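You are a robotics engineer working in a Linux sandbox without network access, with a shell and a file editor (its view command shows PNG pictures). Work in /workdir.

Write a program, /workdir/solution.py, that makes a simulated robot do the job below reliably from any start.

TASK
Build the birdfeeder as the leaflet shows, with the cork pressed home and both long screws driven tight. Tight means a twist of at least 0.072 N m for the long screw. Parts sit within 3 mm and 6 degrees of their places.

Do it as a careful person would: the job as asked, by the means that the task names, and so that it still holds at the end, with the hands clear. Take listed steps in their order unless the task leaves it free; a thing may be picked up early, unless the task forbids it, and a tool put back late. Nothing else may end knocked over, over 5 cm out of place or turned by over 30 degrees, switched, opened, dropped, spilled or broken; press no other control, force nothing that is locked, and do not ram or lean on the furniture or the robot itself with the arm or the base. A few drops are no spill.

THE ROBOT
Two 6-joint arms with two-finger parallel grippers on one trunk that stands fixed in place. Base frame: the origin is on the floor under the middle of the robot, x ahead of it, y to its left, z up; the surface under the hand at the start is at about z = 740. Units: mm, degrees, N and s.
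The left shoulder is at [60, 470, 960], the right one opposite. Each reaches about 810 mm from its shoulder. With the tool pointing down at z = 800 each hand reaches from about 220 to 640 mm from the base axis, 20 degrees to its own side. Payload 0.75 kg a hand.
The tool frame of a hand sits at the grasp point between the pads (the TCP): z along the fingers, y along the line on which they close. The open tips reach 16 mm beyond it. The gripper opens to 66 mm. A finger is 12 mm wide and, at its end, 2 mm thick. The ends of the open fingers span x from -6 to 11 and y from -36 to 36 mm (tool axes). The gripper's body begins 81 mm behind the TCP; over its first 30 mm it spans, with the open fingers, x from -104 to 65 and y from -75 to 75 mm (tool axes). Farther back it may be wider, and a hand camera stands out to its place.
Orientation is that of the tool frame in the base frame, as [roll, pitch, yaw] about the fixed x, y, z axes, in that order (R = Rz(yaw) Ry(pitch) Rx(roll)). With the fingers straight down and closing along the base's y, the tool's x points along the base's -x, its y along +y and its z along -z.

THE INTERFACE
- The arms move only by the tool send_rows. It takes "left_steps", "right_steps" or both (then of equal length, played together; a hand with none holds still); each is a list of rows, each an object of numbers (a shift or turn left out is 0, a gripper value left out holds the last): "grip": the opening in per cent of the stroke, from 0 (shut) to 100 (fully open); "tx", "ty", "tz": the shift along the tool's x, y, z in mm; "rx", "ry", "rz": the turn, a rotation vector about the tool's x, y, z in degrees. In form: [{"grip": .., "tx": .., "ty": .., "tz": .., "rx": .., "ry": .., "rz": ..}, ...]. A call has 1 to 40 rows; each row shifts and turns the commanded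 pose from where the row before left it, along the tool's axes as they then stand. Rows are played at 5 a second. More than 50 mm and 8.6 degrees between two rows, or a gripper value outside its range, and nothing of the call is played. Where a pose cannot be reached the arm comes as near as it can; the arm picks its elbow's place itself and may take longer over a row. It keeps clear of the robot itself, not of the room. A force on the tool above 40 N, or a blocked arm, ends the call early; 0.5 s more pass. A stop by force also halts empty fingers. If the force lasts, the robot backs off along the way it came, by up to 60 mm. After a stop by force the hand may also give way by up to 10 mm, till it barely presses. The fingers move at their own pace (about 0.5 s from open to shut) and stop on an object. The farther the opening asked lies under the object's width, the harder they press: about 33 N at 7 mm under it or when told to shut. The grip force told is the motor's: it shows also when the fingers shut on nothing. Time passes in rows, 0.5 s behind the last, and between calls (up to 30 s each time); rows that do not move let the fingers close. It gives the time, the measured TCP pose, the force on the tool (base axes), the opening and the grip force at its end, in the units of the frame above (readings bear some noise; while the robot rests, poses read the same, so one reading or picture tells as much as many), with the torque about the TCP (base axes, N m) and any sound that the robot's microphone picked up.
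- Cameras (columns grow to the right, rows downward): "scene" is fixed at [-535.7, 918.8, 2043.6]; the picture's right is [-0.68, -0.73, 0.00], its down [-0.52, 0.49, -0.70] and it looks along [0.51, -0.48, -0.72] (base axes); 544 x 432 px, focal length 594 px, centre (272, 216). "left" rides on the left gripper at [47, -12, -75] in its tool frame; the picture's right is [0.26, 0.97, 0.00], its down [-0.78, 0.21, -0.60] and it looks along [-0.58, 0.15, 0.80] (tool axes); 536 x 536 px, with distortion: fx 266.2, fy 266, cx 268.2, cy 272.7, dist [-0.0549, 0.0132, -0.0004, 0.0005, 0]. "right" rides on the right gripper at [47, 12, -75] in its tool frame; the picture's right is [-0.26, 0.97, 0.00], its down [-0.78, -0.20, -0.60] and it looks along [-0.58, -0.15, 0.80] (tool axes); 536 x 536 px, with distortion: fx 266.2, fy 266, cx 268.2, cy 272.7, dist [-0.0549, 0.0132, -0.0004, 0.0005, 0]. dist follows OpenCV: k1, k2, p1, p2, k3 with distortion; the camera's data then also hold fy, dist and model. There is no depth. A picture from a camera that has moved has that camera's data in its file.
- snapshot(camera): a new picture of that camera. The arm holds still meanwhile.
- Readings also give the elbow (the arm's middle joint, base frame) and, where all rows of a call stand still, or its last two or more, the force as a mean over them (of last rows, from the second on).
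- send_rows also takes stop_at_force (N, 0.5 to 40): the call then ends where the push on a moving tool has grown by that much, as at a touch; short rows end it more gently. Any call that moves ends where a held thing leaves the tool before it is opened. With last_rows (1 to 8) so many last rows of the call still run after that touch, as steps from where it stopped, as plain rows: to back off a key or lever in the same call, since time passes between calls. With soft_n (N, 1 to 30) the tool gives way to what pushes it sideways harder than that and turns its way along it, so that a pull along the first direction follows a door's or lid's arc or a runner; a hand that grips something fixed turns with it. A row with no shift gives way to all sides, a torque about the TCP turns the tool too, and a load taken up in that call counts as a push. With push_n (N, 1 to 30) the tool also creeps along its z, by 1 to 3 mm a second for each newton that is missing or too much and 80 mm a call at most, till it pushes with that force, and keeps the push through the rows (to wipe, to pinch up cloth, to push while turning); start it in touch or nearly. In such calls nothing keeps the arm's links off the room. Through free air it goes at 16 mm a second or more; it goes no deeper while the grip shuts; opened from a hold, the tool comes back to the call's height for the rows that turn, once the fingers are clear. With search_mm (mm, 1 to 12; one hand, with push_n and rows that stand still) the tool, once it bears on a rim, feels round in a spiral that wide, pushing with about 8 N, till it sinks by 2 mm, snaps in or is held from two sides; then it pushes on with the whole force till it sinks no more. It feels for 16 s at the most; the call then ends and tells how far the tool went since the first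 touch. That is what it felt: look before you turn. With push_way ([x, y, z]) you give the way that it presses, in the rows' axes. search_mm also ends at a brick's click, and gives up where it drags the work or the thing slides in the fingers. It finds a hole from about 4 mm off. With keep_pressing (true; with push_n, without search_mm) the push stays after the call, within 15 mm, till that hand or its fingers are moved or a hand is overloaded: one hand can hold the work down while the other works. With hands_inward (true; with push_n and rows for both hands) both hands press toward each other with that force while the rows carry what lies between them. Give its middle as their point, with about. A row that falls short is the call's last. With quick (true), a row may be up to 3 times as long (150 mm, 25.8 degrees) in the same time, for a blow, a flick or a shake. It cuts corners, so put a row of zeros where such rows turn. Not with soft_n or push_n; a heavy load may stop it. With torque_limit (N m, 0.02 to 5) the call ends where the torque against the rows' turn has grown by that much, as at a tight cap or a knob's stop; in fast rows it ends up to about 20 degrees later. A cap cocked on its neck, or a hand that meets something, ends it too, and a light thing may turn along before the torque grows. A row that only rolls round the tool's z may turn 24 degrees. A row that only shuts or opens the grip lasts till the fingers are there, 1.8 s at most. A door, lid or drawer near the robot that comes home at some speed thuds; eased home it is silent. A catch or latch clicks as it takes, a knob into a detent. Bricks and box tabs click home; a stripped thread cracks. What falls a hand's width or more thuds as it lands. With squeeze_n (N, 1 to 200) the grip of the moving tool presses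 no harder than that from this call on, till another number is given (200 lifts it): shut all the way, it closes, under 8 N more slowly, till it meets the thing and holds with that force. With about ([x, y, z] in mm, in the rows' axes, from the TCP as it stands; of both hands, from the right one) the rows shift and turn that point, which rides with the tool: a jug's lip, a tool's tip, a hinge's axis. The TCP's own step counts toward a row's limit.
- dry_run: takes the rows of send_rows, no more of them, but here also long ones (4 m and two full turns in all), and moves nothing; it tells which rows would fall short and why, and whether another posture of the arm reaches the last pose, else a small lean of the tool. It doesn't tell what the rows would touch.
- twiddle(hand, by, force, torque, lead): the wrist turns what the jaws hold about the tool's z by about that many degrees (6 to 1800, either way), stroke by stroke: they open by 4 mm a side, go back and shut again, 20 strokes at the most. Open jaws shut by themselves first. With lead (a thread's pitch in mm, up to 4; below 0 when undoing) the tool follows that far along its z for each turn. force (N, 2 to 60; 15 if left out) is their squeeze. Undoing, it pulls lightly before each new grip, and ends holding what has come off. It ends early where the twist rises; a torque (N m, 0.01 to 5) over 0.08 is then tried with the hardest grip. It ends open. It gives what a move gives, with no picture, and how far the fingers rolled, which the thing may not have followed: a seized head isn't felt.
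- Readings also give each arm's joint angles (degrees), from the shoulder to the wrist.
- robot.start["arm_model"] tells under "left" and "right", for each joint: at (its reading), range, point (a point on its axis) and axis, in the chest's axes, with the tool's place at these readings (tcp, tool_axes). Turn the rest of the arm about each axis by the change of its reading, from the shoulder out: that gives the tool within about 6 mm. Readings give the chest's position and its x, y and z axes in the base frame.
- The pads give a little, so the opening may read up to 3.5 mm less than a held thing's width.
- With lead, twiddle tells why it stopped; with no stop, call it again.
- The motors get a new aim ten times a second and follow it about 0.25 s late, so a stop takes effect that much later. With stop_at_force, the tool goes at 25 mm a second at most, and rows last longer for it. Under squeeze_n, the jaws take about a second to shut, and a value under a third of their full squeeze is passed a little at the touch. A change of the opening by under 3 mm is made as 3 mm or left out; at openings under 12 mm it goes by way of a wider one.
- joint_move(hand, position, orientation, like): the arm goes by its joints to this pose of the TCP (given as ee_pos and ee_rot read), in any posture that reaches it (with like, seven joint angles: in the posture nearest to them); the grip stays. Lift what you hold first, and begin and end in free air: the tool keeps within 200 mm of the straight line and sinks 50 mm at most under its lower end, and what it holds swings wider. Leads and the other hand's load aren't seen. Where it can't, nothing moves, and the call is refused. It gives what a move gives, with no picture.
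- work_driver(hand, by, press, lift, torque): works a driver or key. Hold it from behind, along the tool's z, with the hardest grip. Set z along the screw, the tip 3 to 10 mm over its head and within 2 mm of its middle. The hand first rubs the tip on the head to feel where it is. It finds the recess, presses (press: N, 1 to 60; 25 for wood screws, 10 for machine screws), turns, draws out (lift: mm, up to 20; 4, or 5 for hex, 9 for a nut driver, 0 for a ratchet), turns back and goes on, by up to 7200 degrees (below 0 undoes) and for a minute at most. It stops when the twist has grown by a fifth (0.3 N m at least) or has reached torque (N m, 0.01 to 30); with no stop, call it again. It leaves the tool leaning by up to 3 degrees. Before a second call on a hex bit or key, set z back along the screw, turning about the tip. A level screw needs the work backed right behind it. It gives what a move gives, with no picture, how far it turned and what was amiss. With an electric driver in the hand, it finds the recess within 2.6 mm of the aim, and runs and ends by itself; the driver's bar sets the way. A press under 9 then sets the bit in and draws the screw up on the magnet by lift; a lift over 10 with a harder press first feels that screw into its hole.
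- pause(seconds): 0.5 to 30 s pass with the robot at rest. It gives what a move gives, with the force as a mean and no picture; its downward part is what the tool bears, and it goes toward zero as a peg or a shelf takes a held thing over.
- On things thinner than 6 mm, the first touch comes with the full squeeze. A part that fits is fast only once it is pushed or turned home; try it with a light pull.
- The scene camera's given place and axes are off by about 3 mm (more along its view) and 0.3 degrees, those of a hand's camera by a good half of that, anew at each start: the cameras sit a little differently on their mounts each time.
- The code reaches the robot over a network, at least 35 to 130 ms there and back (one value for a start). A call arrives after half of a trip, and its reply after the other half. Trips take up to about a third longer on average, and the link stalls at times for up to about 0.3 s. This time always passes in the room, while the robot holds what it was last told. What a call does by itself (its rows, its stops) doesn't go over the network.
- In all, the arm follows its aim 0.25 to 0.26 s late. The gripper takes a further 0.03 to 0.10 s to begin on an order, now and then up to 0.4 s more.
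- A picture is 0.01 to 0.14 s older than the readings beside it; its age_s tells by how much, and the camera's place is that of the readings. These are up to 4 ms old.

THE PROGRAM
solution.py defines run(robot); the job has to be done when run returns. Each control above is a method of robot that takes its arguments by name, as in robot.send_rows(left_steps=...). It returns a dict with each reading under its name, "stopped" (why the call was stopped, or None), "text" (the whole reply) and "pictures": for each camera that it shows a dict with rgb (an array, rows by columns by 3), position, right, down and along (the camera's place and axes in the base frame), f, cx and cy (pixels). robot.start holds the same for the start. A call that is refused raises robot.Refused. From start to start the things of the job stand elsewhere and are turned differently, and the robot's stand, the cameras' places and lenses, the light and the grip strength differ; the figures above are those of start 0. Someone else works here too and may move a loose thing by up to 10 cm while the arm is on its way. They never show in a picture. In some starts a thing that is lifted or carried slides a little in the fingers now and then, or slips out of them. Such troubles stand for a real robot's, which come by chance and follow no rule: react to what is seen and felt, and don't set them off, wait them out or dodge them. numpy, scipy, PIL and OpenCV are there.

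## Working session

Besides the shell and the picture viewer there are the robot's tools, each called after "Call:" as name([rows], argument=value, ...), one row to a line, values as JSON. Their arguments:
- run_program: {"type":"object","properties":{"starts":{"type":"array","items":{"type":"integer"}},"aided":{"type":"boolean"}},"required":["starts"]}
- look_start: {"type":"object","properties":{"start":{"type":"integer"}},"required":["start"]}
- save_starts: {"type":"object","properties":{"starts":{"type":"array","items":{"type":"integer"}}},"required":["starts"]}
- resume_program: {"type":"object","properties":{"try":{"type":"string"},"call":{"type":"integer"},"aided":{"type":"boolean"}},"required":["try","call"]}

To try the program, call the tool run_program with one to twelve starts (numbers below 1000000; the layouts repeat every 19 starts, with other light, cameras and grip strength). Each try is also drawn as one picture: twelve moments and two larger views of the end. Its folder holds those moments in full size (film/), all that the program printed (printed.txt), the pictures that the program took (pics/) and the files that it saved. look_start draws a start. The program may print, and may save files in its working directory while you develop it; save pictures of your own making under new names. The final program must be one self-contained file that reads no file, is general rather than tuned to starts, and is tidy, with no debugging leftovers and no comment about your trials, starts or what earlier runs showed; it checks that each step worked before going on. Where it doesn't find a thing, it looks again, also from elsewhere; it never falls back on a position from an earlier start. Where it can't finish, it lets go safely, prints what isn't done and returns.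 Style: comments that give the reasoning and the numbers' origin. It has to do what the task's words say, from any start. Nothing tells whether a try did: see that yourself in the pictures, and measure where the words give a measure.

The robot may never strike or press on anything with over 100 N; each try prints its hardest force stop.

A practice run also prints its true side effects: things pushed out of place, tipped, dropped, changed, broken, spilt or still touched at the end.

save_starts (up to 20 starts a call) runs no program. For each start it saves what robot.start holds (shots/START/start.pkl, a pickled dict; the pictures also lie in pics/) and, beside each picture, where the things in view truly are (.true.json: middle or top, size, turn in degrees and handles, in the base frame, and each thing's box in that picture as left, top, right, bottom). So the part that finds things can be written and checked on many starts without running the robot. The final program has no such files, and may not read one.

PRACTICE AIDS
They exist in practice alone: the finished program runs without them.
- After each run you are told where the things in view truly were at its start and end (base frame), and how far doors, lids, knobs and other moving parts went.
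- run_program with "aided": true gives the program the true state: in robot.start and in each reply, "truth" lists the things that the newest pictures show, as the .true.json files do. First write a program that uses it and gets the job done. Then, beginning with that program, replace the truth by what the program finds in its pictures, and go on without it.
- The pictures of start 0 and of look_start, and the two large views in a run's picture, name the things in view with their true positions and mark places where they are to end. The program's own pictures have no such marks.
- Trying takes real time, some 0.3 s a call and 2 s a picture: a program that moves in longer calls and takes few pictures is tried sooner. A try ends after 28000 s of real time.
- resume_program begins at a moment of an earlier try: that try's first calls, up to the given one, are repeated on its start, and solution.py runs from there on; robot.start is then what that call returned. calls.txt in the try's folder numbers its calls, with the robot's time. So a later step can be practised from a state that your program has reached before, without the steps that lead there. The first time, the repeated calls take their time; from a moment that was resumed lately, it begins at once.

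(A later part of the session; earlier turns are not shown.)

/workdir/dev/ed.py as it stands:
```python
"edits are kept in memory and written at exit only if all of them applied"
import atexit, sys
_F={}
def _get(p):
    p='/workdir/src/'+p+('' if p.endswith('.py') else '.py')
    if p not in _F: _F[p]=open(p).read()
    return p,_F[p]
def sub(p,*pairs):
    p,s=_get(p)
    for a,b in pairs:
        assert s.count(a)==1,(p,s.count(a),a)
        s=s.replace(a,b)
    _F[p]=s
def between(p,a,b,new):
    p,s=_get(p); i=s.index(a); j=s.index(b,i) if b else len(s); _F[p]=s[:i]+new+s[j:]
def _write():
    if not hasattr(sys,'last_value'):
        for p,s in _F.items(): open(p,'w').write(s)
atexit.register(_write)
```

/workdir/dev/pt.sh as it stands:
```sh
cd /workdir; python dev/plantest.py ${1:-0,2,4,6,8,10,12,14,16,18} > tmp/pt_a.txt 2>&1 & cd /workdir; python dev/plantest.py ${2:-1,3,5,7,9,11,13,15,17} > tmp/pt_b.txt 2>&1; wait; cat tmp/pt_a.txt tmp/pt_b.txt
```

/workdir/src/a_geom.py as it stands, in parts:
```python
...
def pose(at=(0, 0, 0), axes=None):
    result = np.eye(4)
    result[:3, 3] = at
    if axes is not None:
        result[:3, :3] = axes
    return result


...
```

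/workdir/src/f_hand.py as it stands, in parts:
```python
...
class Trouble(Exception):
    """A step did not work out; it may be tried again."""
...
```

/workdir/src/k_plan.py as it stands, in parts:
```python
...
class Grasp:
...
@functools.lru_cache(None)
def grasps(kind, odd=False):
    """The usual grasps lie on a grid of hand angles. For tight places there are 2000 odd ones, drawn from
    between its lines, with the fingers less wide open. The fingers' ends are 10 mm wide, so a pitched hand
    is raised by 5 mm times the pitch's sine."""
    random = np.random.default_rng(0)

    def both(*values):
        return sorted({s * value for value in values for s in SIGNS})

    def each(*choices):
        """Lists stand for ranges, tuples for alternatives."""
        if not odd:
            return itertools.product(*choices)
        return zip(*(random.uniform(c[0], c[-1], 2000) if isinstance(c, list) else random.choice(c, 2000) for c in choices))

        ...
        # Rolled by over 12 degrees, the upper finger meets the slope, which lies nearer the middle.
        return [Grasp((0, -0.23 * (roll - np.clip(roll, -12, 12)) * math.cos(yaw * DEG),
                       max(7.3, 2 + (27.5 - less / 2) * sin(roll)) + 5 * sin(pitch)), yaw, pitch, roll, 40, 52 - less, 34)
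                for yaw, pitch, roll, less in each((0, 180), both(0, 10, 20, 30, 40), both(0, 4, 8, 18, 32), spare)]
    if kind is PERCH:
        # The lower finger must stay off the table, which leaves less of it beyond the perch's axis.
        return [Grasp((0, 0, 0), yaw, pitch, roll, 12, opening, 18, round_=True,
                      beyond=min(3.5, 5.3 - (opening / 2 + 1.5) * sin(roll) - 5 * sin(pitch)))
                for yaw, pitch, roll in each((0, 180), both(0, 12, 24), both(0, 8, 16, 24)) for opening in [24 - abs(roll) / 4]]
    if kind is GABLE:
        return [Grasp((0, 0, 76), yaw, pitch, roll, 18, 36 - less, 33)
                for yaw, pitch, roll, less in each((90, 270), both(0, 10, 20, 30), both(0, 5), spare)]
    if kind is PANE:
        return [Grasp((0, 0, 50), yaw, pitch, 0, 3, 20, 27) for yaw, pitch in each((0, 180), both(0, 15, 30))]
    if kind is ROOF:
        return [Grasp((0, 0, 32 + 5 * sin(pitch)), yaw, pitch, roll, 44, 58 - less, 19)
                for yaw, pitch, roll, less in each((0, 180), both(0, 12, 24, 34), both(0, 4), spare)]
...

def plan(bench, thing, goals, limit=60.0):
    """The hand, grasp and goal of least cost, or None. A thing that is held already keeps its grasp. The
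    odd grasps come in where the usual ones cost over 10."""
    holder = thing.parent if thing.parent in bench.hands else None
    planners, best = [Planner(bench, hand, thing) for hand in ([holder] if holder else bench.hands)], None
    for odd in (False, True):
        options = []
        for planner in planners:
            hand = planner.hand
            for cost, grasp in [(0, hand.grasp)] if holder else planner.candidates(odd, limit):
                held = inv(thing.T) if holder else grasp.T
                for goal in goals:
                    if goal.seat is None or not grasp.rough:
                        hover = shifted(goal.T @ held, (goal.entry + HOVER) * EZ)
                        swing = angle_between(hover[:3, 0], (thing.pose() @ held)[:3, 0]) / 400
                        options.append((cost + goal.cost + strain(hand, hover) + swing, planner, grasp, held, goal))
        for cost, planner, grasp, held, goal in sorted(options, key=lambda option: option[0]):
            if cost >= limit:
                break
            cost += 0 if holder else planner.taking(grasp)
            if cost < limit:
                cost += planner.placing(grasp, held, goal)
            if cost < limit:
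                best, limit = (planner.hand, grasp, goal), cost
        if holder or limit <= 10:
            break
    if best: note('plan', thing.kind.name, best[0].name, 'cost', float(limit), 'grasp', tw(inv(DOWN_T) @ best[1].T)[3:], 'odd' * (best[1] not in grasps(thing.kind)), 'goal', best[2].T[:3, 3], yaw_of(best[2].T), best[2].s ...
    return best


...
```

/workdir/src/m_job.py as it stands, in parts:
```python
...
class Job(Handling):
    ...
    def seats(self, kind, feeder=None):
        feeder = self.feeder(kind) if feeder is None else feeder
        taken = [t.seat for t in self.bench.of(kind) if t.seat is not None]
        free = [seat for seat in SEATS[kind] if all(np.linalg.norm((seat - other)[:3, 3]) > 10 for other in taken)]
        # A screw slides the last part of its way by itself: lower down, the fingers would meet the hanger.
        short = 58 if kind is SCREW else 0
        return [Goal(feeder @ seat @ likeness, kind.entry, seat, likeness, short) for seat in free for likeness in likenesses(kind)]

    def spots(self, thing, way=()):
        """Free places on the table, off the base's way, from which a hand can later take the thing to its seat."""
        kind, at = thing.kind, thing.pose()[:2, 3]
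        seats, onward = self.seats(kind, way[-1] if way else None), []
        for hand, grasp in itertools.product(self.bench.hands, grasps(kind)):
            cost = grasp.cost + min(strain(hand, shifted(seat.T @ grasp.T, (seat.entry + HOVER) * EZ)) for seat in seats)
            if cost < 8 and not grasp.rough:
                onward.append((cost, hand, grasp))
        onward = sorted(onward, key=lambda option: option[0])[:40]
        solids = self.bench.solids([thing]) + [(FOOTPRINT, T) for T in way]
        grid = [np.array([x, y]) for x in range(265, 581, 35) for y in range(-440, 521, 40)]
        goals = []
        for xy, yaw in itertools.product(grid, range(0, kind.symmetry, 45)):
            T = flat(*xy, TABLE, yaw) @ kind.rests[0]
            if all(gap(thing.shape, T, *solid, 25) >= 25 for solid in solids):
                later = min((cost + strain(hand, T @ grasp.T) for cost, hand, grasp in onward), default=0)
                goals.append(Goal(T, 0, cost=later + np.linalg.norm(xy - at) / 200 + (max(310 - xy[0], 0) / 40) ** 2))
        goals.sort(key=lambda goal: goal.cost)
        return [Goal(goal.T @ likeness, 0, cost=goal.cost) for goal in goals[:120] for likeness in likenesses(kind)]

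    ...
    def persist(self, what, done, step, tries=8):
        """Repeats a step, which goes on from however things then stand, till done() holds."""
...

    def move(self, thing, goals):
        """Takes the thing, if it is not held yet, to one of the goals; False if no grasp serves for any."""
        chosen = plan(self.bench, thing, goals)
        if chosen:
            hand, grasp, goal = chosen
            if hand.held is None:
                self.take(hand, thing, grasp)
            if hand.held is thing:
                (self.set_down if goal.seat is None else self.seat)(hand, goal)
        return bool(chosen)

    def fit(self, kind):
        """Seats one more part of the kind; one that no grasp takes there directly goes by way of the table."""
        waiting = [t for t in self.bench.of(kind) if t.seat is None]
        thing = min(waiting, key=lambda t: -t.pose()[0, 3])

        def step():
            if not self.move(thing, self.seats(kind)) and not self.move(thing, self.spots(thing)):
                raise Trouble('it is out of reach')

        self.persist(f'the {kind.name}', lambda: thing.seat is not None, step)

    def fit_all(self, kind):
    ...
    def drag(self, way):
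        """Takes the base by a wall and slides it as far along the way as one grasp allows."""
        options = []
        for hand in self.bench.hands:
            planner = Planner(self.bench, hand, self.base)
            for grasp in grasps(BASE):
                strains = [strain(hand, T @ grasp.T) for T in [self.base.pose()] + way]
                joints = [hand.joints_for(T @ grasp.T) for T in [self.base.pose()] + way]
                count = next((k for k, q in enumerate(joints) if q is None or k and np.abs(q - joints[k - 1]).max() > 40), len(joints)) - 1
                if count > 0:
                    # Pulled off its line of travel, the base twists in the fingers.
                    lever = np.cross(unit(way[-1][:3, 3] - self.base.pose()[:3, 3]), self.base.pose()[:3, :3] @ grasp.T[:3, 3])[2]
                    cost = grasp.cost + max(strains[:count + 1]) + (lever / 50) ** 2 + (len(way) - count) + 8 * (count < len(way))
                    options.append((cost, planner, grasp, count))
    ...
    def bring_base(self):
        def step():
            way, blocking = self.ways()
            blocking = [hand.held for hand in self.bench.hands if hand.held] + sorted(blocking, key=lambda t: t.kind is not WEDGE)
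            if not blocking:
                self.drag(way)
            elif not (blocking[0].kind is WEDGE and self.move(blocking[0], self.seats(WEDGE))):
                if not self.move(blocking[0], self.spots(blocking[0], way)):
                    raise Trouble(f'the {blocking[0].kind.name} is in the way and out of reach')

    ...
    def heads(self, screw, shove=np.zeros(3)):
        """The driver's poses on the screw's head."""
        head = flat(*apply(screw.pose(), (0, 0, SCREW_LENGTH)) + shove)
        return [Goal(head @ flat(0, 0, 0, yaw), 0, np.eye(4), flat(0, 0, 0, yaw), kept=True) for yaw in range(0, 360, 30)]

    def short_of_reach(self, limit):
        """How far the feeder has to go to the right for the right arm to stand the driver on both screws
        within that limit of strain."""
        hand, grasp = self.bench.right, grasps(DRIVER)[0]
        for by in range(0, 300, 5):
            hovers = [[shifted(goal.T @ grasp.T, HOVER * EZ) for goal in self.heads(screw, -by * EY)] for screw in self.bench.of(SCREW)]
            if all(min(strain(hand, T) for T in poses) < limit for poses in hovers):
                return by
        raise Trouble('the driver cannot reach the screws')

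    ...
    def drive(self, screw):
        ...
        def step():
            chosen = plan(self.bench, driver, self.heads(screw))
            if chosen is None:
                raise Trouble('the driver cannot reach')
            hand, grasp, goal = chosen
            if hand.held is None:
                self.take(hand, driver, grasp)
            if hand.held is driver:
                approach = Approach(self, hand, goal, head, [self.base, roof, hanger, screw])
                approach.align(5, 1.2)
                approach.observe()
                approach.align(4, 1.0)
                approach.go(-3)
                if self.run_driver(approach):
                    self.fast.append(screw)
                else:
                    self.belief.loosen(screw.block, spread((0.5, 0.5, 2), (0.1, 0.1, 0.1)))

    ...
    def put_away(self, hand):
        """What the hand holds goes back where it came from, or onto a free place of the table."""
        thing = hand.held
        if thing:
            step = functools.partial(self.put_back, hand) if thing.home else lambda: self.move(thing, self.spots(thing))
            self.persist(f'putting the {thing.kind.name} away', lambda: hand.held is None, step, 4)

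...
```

```bash
cd /workdir && cat > tmp/e.py <<'EOF'
exec(open('dev/ed.py').read())
sub('m_job.py',
("""    def move(self, thing, goals):
        \"\"\"Takes the thing, if it is not held yet, to one of the goals; False if no grasp serves for any.\"\"\"
        chosen = plan(self.bench, thing, goals)
""","""    def move(self, thing, goals, limit=60.0):
        \"\"\"Takes the thing, if it is not held yet, to one of the goals; False if no grasp serves for any.\"\"\"
        chosen = plan(self.bench, thing, goals, limit) if goals else None
"""),
("""        \"\"\"Seats one more part of the kind; one that no grasp takes there directly goes by way of the table.\"\"\"
""","""        \"\"\"Seats one more part of the kind. One that only an awkward grasp takes there goes by way of the
        table, and so does one that has failed to go in twice.\"\"\"
"""),
("""        def step():
            if not self.move(thing, self.seats(kind)) and not self.move(thing, self.spots(thing)):
                raise Trouble('it is out of reach')

        self.persist(f'the {kind.name}', lambda: thing.seat is not None, step)
""","""        limits, failures = iter([15]), itertools.count(1)

        def step():
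            if thing.parent in self.bench.hands and next(failures) % 2 == 0:
                self.put_away(thing.parent)
            elif not (self.move(thing, self.seats(kind), next(limits, 60)) or self.move(thing, self.spots(thing))
                      or self.move(thing, self.seats(kind))):
                raise Trouble('it is out of reach')

        self.persist(f'the {kind.name}', lambda: thing.seat is not None, step, 10)
"""),
("""        thing = min(waiting, key=lambda t: -t.pose()[0, 3])

""","""        thing = min(waiting, key=lambda t: -t.pose()[0, 3])
"""),
("""        kind, at = thing.kind, thing.pose()[:2, 3]
""","""        kind, at = thing.kind, thing.pose()[:2, 3]
        if kind in (PANE, SCREW, DRIVER):
            return []  # they do not stand by themselves
"""),
("self.move(blocking[0], self.seats(WEDGE))","self.move(blocking[0], self.seats(WEDGE), 9)"))
sub('k_plan.py',("def plan(bench, thing, goals, limit=60.0):","def plan(bench, thing, goals, limit):"))
sub('m_job.py',("plan(self.bench, driver, self.heads(screw))","plan(self.bench, driver, self.heads(screw), 60)"))
EOF
python tmp/e.py && time bash dev/pt.sh 2,8,12,16 7,9,15,17; grep -h "odd\|berth" tmp/plan{2,7,8,9,12,15,16,17}.txt
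```

```text
2  {'The birdfeeder is built.'} calls 473 pics 170 sim 1042 cpu 17 wedr4 wedr3 perl3 perl8 gabl0 gabl1 panl0 panl0 roor1 corr13 corr3 hanr4 scrr1 scrr1 drir1 drir0 ["1.13 [338. 30.] ['wedge']"]
8  {'The birdfeeder is built.'} calls 487 pics 175 sim 1051 cpu 16 wedl4 perl7 hanr7 corl3 perl5 perl8 gabl1 gabl1 panl0 panl0 roor1 corl3 hanr2 scrr1 scrr1 drir1 drir0 ["13.05 [338. 30.] ['wedge', 'perch', 'hanger', 'cork']"]
12  {'The birdfeeder is built.'} calls 461 pics 170 sim 955 cpu 19 wedl20 corr3 wedl2 perl8 perl5 gabl0 gabl3 panl0 panl1 roor1 corr3 hanr5 scrr1 scrr1 drir1 drir0 ["10.70 [338. -10.] ['wedge', 'cork']"]
16  {'The birdfeeder is built.'} calls 459 pics 165 sim 1015 cpu 14 wedr5 perl5 perl8 gabl0 gabl1 panl0 panl0 roor1 corr3 hanr19 hanr5 scrr1 scrr1 drir2 drir0 ["1.10 [338. 30.] ['wedge']"]
7  {'The birdfeeder is built.'} calls 436 pics 160 sim 965 cpu 11 wedr4 perl6 perl8 gabl0 gabl1 panl0 panl0 roor1 corr8 hanr4 scrr1 scrr1 drir1 drir0 ["2.43 [338. 30.] ['wedge']"]
9  {'the perch: it is out of reach', 'Stopped: gave up on the perch. Not done: fitting the perch, fitting the gable, fitting the pane, fitting the roof, fitting the cork, pressing the cork, fitting the hanger, fitting the screw, driving the screws.'} calls 86 pics 30 sim 182 cpu 79 wedl31 wedl2 perl7 ["3.32 [338.  0.] ['wedge']"]
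15  {'The birdfeeder is built.'} calls 463 pics 165 sim 1038 cpu 20 wedl4 corl3 perl4 perl8 gabl1 gabl1 panl0 panl0 roor2 corl2 hanr4 scrr1 scrr1 drir2 drir0 ["10.30 [328. 60.] ['wedge', 'cork']"]
17  {'The birdfeeder is built.'} calls 449 pics 165 sim 963 cpu 12 wedl8 corr2 perl5 perl8 gabl0 gabl1 panl0 panl0 roor1 corr3 hanr3 scrr1 scrr1 drir1 drir0 ["5.32 [338. 40.] ['wedge', 'cork']"]
plan wedge right cost 4.10 grasp [ 0. 20. 0.] odd goal [ 300. -400. 740.] 0.00 0.00
plan wedge right cost 2.78 grasp [ 0. 10. 0.] odd goal [338. 30. 756.] -90.00 0
plan perch left cost 2.89 grasp [ 0. -24.  0.] odd goal [432. 30. 756.] -90.00 0
plan perch left cost 7.86 grasp [ -0.  25.1 -178.2] odd goal [244. 30. 756.] -90.00 0
plan gable left cost 0.40 grasp [ 0. 0. 90.] odd goal [338. 105. 756.] -90.00 0
plan gable left cost 1.43 grasp [ 15.7 15.7 -89. ] odd goal [338. -45. 756.] 90.00 0
plan pane left cost 0.14 grasp [ -0.  -0. -180.] odd goal [301.8 30. 778.5] -90.00 0
plan pane left cost 0.46 grasp [ -0.  -0. -180.] odd goal [374.2 30. 778.5] -90.00 0
plan roof right cost 1.37 grasp [ 0. 12. 0.] odd goal [338.  30. 832.2] -90.00 0
plan cork right cost 12.96 grasp [ -9.7 -15.7 -118.9] odd goal [510. -80. 740.] -30.00 0.00
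berth 7
plan cork right cost 3.22 grasp [ -12.6  -7.3 -119.5] odd goal [338.  30. 862.2] -60.00 0
plan hanger right cost 3.59 grasp [ 0. -12.  0.] odd goal [338.  30. 874.2] 90.00 0
plan screw right cost 0.65 grasp [-31.3 -31.3 -86. ] odd goal [338. -45. 756.] 0.00 58
plan screw right cost 0.77 grasp [-31.3 31.3 86. ] odd goal [338. 105. 756.] 0.00 58
plan driver right cost 1.23 grasp [ 0. 0. 90.] odd goal [ 338. -235. 887.] -90.00 0.00
plan driver right cost 0.17 grasp [ 0. 0. 90.] odd goal [338. -85. 887.] -90.00 0.00
plan wedge right cost 4.09 grasp [ 0. 30. 0.] odd goal [487. 21. 756.] -146.00 0
plan perch left cost 6.18 grasp [ -7.9 -24.  -1.7] odd goal [432. 30. 756.] -90.00 0
plan perch left cost 7.85 grasp [16. 0. 0.] odd goal [244. 30. 756.] -90.00 0
plan gable left cost 0.38 grasp [ 0.  0. -90.] odd goal [338. 105. 756.] -90.00 0
plan gable left cost 1.45 grasp [ 15.7 15.7 -89. ] odd goal [338. -45. 756.] 90.00 0
plan pane left cost 0.14 grasp [ -0.  -0. -180.] odd goal [301.8 30. 778.5] -90.00 0
plan pane left cost 0.46 grasp [ -0.  -0. -180.] odd goal [374.2 30. 778.5] -90.00 0
plan roof right cost 1.36 grasp [ 0. 12. 0.] odd goal [338.  30. 832.2] -90.00 0
plan cork right cost 7.55 grasp [ -3.4 -18.3 -27.7] odd goal [338.  30. 862.2] 0.00 0
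plan hanger right cost 4.01 grasp [ 37.4  0. -176.1] odd goal [338.  30. 874.2] 90.00 0
plan screw right cost 0.65 grasp [-31.3 -31.3 -86. ] odd goal [338. -45. 756.] 0.00 58
plan screw right cost 0.77 grasp [-31.3 31.3 86. ] odd goal [338. 105. 756.] 0.00 58
plan driver right cost 1.23 grasp [ 0. 0. 90.] odd goal [ 338. -235. 887.] -90.00 0.00
plan driver right cost 0.17 grasp [ 0. 0. 90.] odd goal [338. -85. 887.] -90.00 0.00
plan wedge left cost 4.13 grasp [ 0. -30.  0.] odd goal [548. 91. 756.] -87.00 0
plan perch left cost 7.26 grasp [0. 0. 0.] odd goal [265. 520. 746.] 45.00 0.00
plan hanger right cost 6.86 grasp [ 37.4  0. -176.1] odd goal [ 440. -440. 740.] -45.00 0.00
berth 12
plan cork left cost 2.90 grasp [-18.8  0. 179. ] odd goal [265. 200. 740.] -120.00 0.00
plan perch left cost 5.39 grasp [ 0. -12.  0.] odd goal [432. 30. 756.] -90.00 0
plan perch left cost 7.99 grasp [  0.  -25.1 -178.2] odd goal [244. 30. 756.] 90.00 0
plan gable left cost 0.53 grasp [ 0. 0. 90.] odd goal [338. 105. 756.] -90.00 0
plan gable left cost 1.42 grasp [ 15.7 15.7 -89. ] odd goal [338. -45. 756.] 90.00 0
plan pane left cost 0.14 grasp [ -0.  -0. -180.] odd goal [301.8 30. 778.5] -90.00 0
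plan pane left cost 0.46 grasp [ -0.  -0. -180.] odd goal [374.2 30. 778.5] -90.00 0
plan roof right cost 1.37 grasp [ 0. 12. 0.] odd goal [338.  30. 832.2] -90.00 0
plan cork left cost 2.69 grasp [ 18.8  0. -179. ] odd goal [338.  30. 862.2] -120.00 0
plan hanger right cost 2.44 grasp [ 0. 12. 0.] odd goal [338.  30. 874.2] -90.00 0
plan screw right cost 0.65 grasp [-31.3 -31.3 -86. ] odd goal [338. -45. 756.] 0.00 58
plan screw right cost 0.76 grasp [-31.3 31.3 86. ] odd goal [338. 105. 756.] 0.00 58
plan driver right cost 1.23 grasp [ 0. 0. 90.] odd goal [ 338. -235. 887.] -90.00 0.00
plan driver right cost 0.17 grasp [ 0. 0. 90.] odd goal [338. -85. 887.] -90.00 0.00
plan wedge left cost 30.78 grasp [23.8 -9.  1.9] odd goal [370. 480. 740.] -90.00 0.00
plan wedge left cost 2.41 grasp [ -0.  -0. -180.] odd goal [338. -0. 756.] -90.00 0
plan perch left cost 6.81 grasp [ -37.  -12.2 -174. ] odd goal [432. -0. 756.] 90.00 0
plan wedge left cost 19.68 grasp [ 6.5 -30. 176.6] odd goal [405. 520. 740.] -90.00 0.00
plan cork right cost 2.55 grasp [ 3.1 11.7 -29.9] odd goal [ 545. -240. 740.] -60.00 0.00
plan wedge left cost 2.47 grasp [ -0.  -0. -180.] odd goal [338. -10. 756.] -90.00 0
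plan perch left cost 7.70 grasp [ -37.  -12.2 -174. ] odd goal [432. -10. 756.] 90.00 0
plan perch left cost 5.09 grasp [16. 0. 0.] odd goal [244. -10. 756.] -90.00 0
plan gable left cost 0.40 grasp [ 0.  0. -90.] odd goal [338. 65. 756.] -90.00 0
plan gable left cost 3.16 grasp [ 19.6 27.2 -86.4] odd goal [338. -85. 756.] 90.00 0
plan pane left cost 0.34 grasp [ -0.  -0. -180.] odd goal [301.8 -10. 778.5] -90.00 0
plan pane left cost 0.51 grasp [ 23.5  0. -178.5] odd goal [374.2 -10. 778.5] -90.00 0
plan roof right cost 1.21 grasp [0. 0. 0.] odd goal [338. -10. 832.2] -90.00 0
plan cork right cost 3.01 grasp [ 3.1 11.7 -29.9] odd goal [338. -10. 862.2] -90.00 0
plan hanger right cost 4.90 grasp [ 18.8 -18.8 88.6] odd goal [338. -10. 874.2] 90.00 0
plan screw right cost 0.65 grasp [-31.3 -31.3 -86. ] odd goal [338. 65. 756.] -0.00 58
plan screw right cost 0.70 grasp [-20.9 -36.2 -57.5] odd goal [338. -85. 756.] 30.00 58
plan driver right cost 1.23 grasp [ 0.  0. -90.] odd goal [ 338. -235. 887.] -90.00 0.00
plan driver right cost 0.27 grasp [ 0.  0. -90.] odd goal [338. -85. 887.] -90.00 0.00
plan wedge left cost 3.76 grasp [ 0. 30. 0.] odd goal [537. 51. 756.] 176.00 0
plan cork left cost 2.83 grasp [ 0. 0. 90.] odd goal [370. 480. 740.] -120.00 0.00
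plan perch left cost 3.96 grasp [ -0.  -0. -180.] odd goal [422. 60. 756.] -90.00 0
plan perch left cost 7.84 grasp [16. 0. 0.] odd goal [234. 60. 756.] -90.00 0
plan gable left cost 0.66 grasp [-7.9 7.9 89.8] odd goal [328. 135. 756.] -90.00 0
plan gable left cost 0.91 grasp [ 7.9  7.9 -89.8] odd goal [328. -15. 756.] 90.00 0
plan pane left cost 0.14 grasp [ -0.  -0. -180.] odd goal [364.2 60. 778.5] -90.00 0
plan pane left cost 0.14 grasp [0. 0. 0.] odd goal [291.8 60. 778.5] -90.00 0
plan roof right cost 1.79 grasp [ 0. 12. 0.] odd goal [328.  60. 832.2] -90.00 0
plan cork left cost 2.46 grasp [ 0.  0. -90.] odd goal [328.  60. 862.2] -120.00 0
plan hanger right cost 3.73 grasp [ 0. 12. 0.] odd goal [328.  60. 874.2] -90.00 0
plan screw right cost 0.65 grasp [-31.3 -31.3 -86. ] odd goal [328. -15. 756.] 0.00 58
plan screw right cost 1.23 grasp [-31.3 31.3 86. ] odd goal [328. 135. 756.] -30.00 58
plan driver right cost 2.44 grasp [ -3.5 -3.5 -90. ] odd goal [ 328. -225. 887.] -90.00 0.00
plan driver right cost 0.13 grasp [ -3.5 -3.5 -90. ] odd goal [328. -75. 887.] -90.00 0.00
plan wedge right cost 5.25 grasp [ -61.6  -0. -169.1] odd goal [508. 32. 756.] -96.00 0
plan perch left cost 5.40 grasp [ 0. -12.  0.] odd goal [432. 30. 756.] -90.00 0
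plan perch left cost 7.85 grasp [16. 0. 0.] odd goal [244. 30. 756.] -90.00 0
plan gable left cost 0.42 grasp [ 0. 0. 90.] odd goal [338. 105. 756.] -90.00 0
plan gable left cost 1.46 grasp [ 15.7 15.7 -89. ] odd goal [338. -45. 756.] 90.00 0
plan pane left cost 0.16 grasp [ -0.  -0. -180.] odd goal [301.8 30. 778.5] -90.00 0
plan pane left cost 0.46 grasp [ -0.  -0. -180.] odd goal [374.2 30. 778.5] -90.00 0
plan roof right cost 1.37 grasp [ 0. 12. 0.] odd goal [338.  30. 832.2] -90.00 0
plan cork right cost 2.65 grasp [-9.4 9.4 89.6] odd goal [338.  30. 862.2] -60.00 0
plan hanger right cost 19.01 grasp [-23.7  0.6 -90.9] odd goal [ 510. -200. 740.] -90.00 0.00
berth 7
plan hanger right cost 5.00 grasp [-18.8 18.8 88.6] odd goal [338.  30. 874.2] -90.00 0
plan screw right cost 0.65 grasp [-31.3 -31.3 -86. ] odd goal [338. -45. 756.] -0.00 58
plan screw right cost 0.76 grasp [-31.3 31.3 86. ] odd goal [338. 105. 756.] -0.00 58
plan driver right cost 2.47 grasp [ 0.  0. -90.] odd goal [ 338. -235. 887.] -90.00 0.00
plan driver right cost 0.27 grasp [ 0.  0. -90.] odd goal [338. -85. 887.] -90.00 0.00
plan wedge left cost 7.58 grasp [ -3.96 -19.99 -0.7 ] odd goal [531. 47. 756.] -94.00 0
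plan cork right cost 2.05 grasp [ 0.  0. 120.] odd goal [ 440. -320. 740.] -90.00 0.00
plan perch left cost 5.06 grasp [ 0. -12.  0.] odd goal [432. 40. 756.] -90.00 0
plan perch left cost 7.98 grasp [16. 0. 0.] odd goal [244. 40. 756.] -90.00 0
plan gable left cost 0.41 grasp [ 0.  0. -90.] odd goal [338. 115. 756.] -90.00 0
plan gable left cost 1.25 grasp [ 15.7 15.7 -89. ] odd goal [338. -35. 756.] 90.00 0
plan pane left cost 0.14 grasp [0. 0. 0.] odd goal [301.8 40. 778.5] -90.00 0
plan pane left cost 0.23 grasp [ -0.  -0. -180.] odd goal [374.2 40. 778.5] -90.00 0
plan roof right cost 1.49 grasp [ 0. 12. 0.] odd goal [338.  40. 832.2] -90.00 0
plan cork right cost 2.96 grasp [-12.6  7.3 119.5] odd goal [338.  40. 862.2] -30.00 0
plan hanger right cost 2.71 grasp [ 0. 12. 0.] odd goal [338.  40. 874.2] -90.00 0
plan screw right cost 0.65 grasp [-31.3 -31.3 -86. ] odd goal [338. -35. 756.] 0.00 58
plan screw right cost 0.97 grasp [-31.3 31.3 86. ] odd goal [338. 115. 756.] 0.00 58
plan driver right cost 1.23 grasp [ 0. 0. 90.] odd goal [ 338. -235. 887.] -90.00 0.00
plan driver right cost 0.17 grasp [ 0. 0. 90.] odd goal [338. -85. 887.] -90.00 0.00
real	2m2.905s
user	3m7.476s
sys	0m0.192s
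```

```bash
cd /workdir && cat > tmp/e.py <<'EOF'
exec(open('dev/ed.py').read())
sub('k_plan.py',
("""                for yaw, pitch, roll in each((0, 180), both(0, 12, 24), both(0, 8, 16, 24)) for opening in [24 - abs(roll) / 4]]""",
"""                for yaw, pitch, roll in each((0, 180), both(0, 12, 24), both(0, 8, 16, 24, 32))
                for opening in [max(24 - abs(roll) / 4, 17)]]"""),
("def grasps(kind, odd=False):","def grasps(kind, odd):"),
("not in grasps(thing.kind))","not in grasps(thing.kind, False))"))
sub('m_job.py',
("itertools.product(self.bench.hands, grasps(kind))","itertools.product(self.bench.hands, grasps(kind, False))"),
("for grasp in grasps(BASE):","for grasp in grasps(BASE, False):"),
("grasps(DRIVER)[0]","grasps(DRIVER, False)[0]"))
EOF
python tmp/e.py && time bash dev/pt.sh 0,4,6,10,14,18 9,1,3,5,11,13; grep -h "odd\|berth" tmp/plan9.txt
```

```text
0  {'The birdfeeder is built.'} calls 456 pics 165 sim 988 cpu 16 wedr4 corl2 perl7 perl8 gabl0 gabl1 panl0 panl0 roor2 corl2 hanr4 scrr1 scrr1 drir1 drir0 ["5.23 [338. 30.] ['wedge', 'cork']"]
4  {'The birdfeeder is built.'} calls 453 pics 165 sim 973 cpu 16 wedr4 corl2 perl6 perl5 gabl0 gabl1 panl0 panl0 roor1 corl2 hanr2 scrr1 scrr1 drir2 drir0 ["6.02 [338. 30.] ['wedge', 'cork']"]
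6  {'The birdfeeder is built.'} calls 426 pics 160 sim 879 cpu 12 wedl6 perl7 perl5 gabl0 gabl3 panl0 panl1 roor1 corr3 hanr5 scrr1 scrr1 drir1 drir0 ["5.00 [338. -10.] ['wedge']"]
10  {'The birdfeeder is built.'} calls 456 pics 165 sim 983 cpu 14 wedl3 corl1 perl3 perl8 gabl0 gabl1 panl0 panl0 roor1 corl3 hanr5 scrr1 scrr1 drir1 drir0 ["5.22 [338. 30.] ['wedge', 'cork']"]
14  {'The birdfeeder is built.'} calls 451 pics 165 sim 954 cpu 21 wedl6 perl7 perl6 perl8 gabl0 gabl2 panl0 panl1 roor2 corl5 hanr4 scrr1 scrr1 drir1 drir0 ["6.15 [338. 10.] ['wedge', 'perch']"]
18  {'The birdfeeder is built.'} calls 437 pics 160 sim 937 cpu 11 wedl8 perl6 perl8 gabl0 gabl1 panl0 panl0 roor2 corr3 hanr5 scrr1 scrr1 drir1 drir0 ["1.40 [338. 30.] ['wedge']"]
9  {'The birdfeeder is built.'} calls 445 pics 165 sim 898 cpu 22 wedl31 wedl2 perl7 perl15 gabl0 gabl3 panl0 panl1 roor1 corr3 hanr3 scrr1 scrr1 drir1 drir0 ["3.32 [338.  0.] ['wedge']"]
1  {'The birdfeeder is built.'} calls 436 pics 160 sim 928 cpu 11 wedl8 perl6 perl8 gabl0 gabl1 panl0 panl0 roor1 corr5 hanr4 scrr1 scrr1 drir1 drir0 ["1.00 [338. 30.] ['wedge']"]
3  {'The birdfeeder is built.'} calls 485 pics 175 sim 1030 cpu 31 perl8 roor2 corr2 wedl7 perl6 perl5 gabl0 gabl2 panl0 panl1 roor2 corr3 hanr6 scrr1 scrr1 drir1 drir0 ["14.92 [338. 10.] ['perch', 'roof', 'cork']"]
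5  {'The birdfeeder is built.'} calls 433 pics 160 sim 925 cpu 11 wedl4 perl3 perl8 gabl0 gabl1 panl0 panl0 roor1 corl2 hanr3 scrr1 scrr1 drir1 drir0 ["1.18 [338. 30.] ['wedge']"]
11  {'The birdfeeder is built.'} calls 461 pics 170 sim 962 cpu 22 wedr3 perl9 corr2 perl6 perl8 gabl0 gabl2 panl0 panl1 roor1 corr3 hanr7 scrr1 scrr1 drir1 drir0 ["10.08 [338. 10.] ['wedge', 'perch', 'cork']"]
13  {'The birdfeeder is built.'} calls 444 pics 165 sim 931 cpu 16 wedr4 corr2 perl7 perl8 gabl1 gabl3 panl0 panl1 roor1 corr3 hanr4 scrr1 scrr1 drir1 drir0 ["9.18 [338. -10.] ['wedge', 'cork']"]
plan wedge left cost 30.78 grasp [23.8 -9.  1.9] odd goal [370. 480. 740.] -90.00 0.00
plan perch left cost 14.82 grasp [32.  1.1 -0.3] odd goal [244. -0. 756.] -90.00 0
real	1m53.098s
user	3m22.144s
sys	0m0.211s
```

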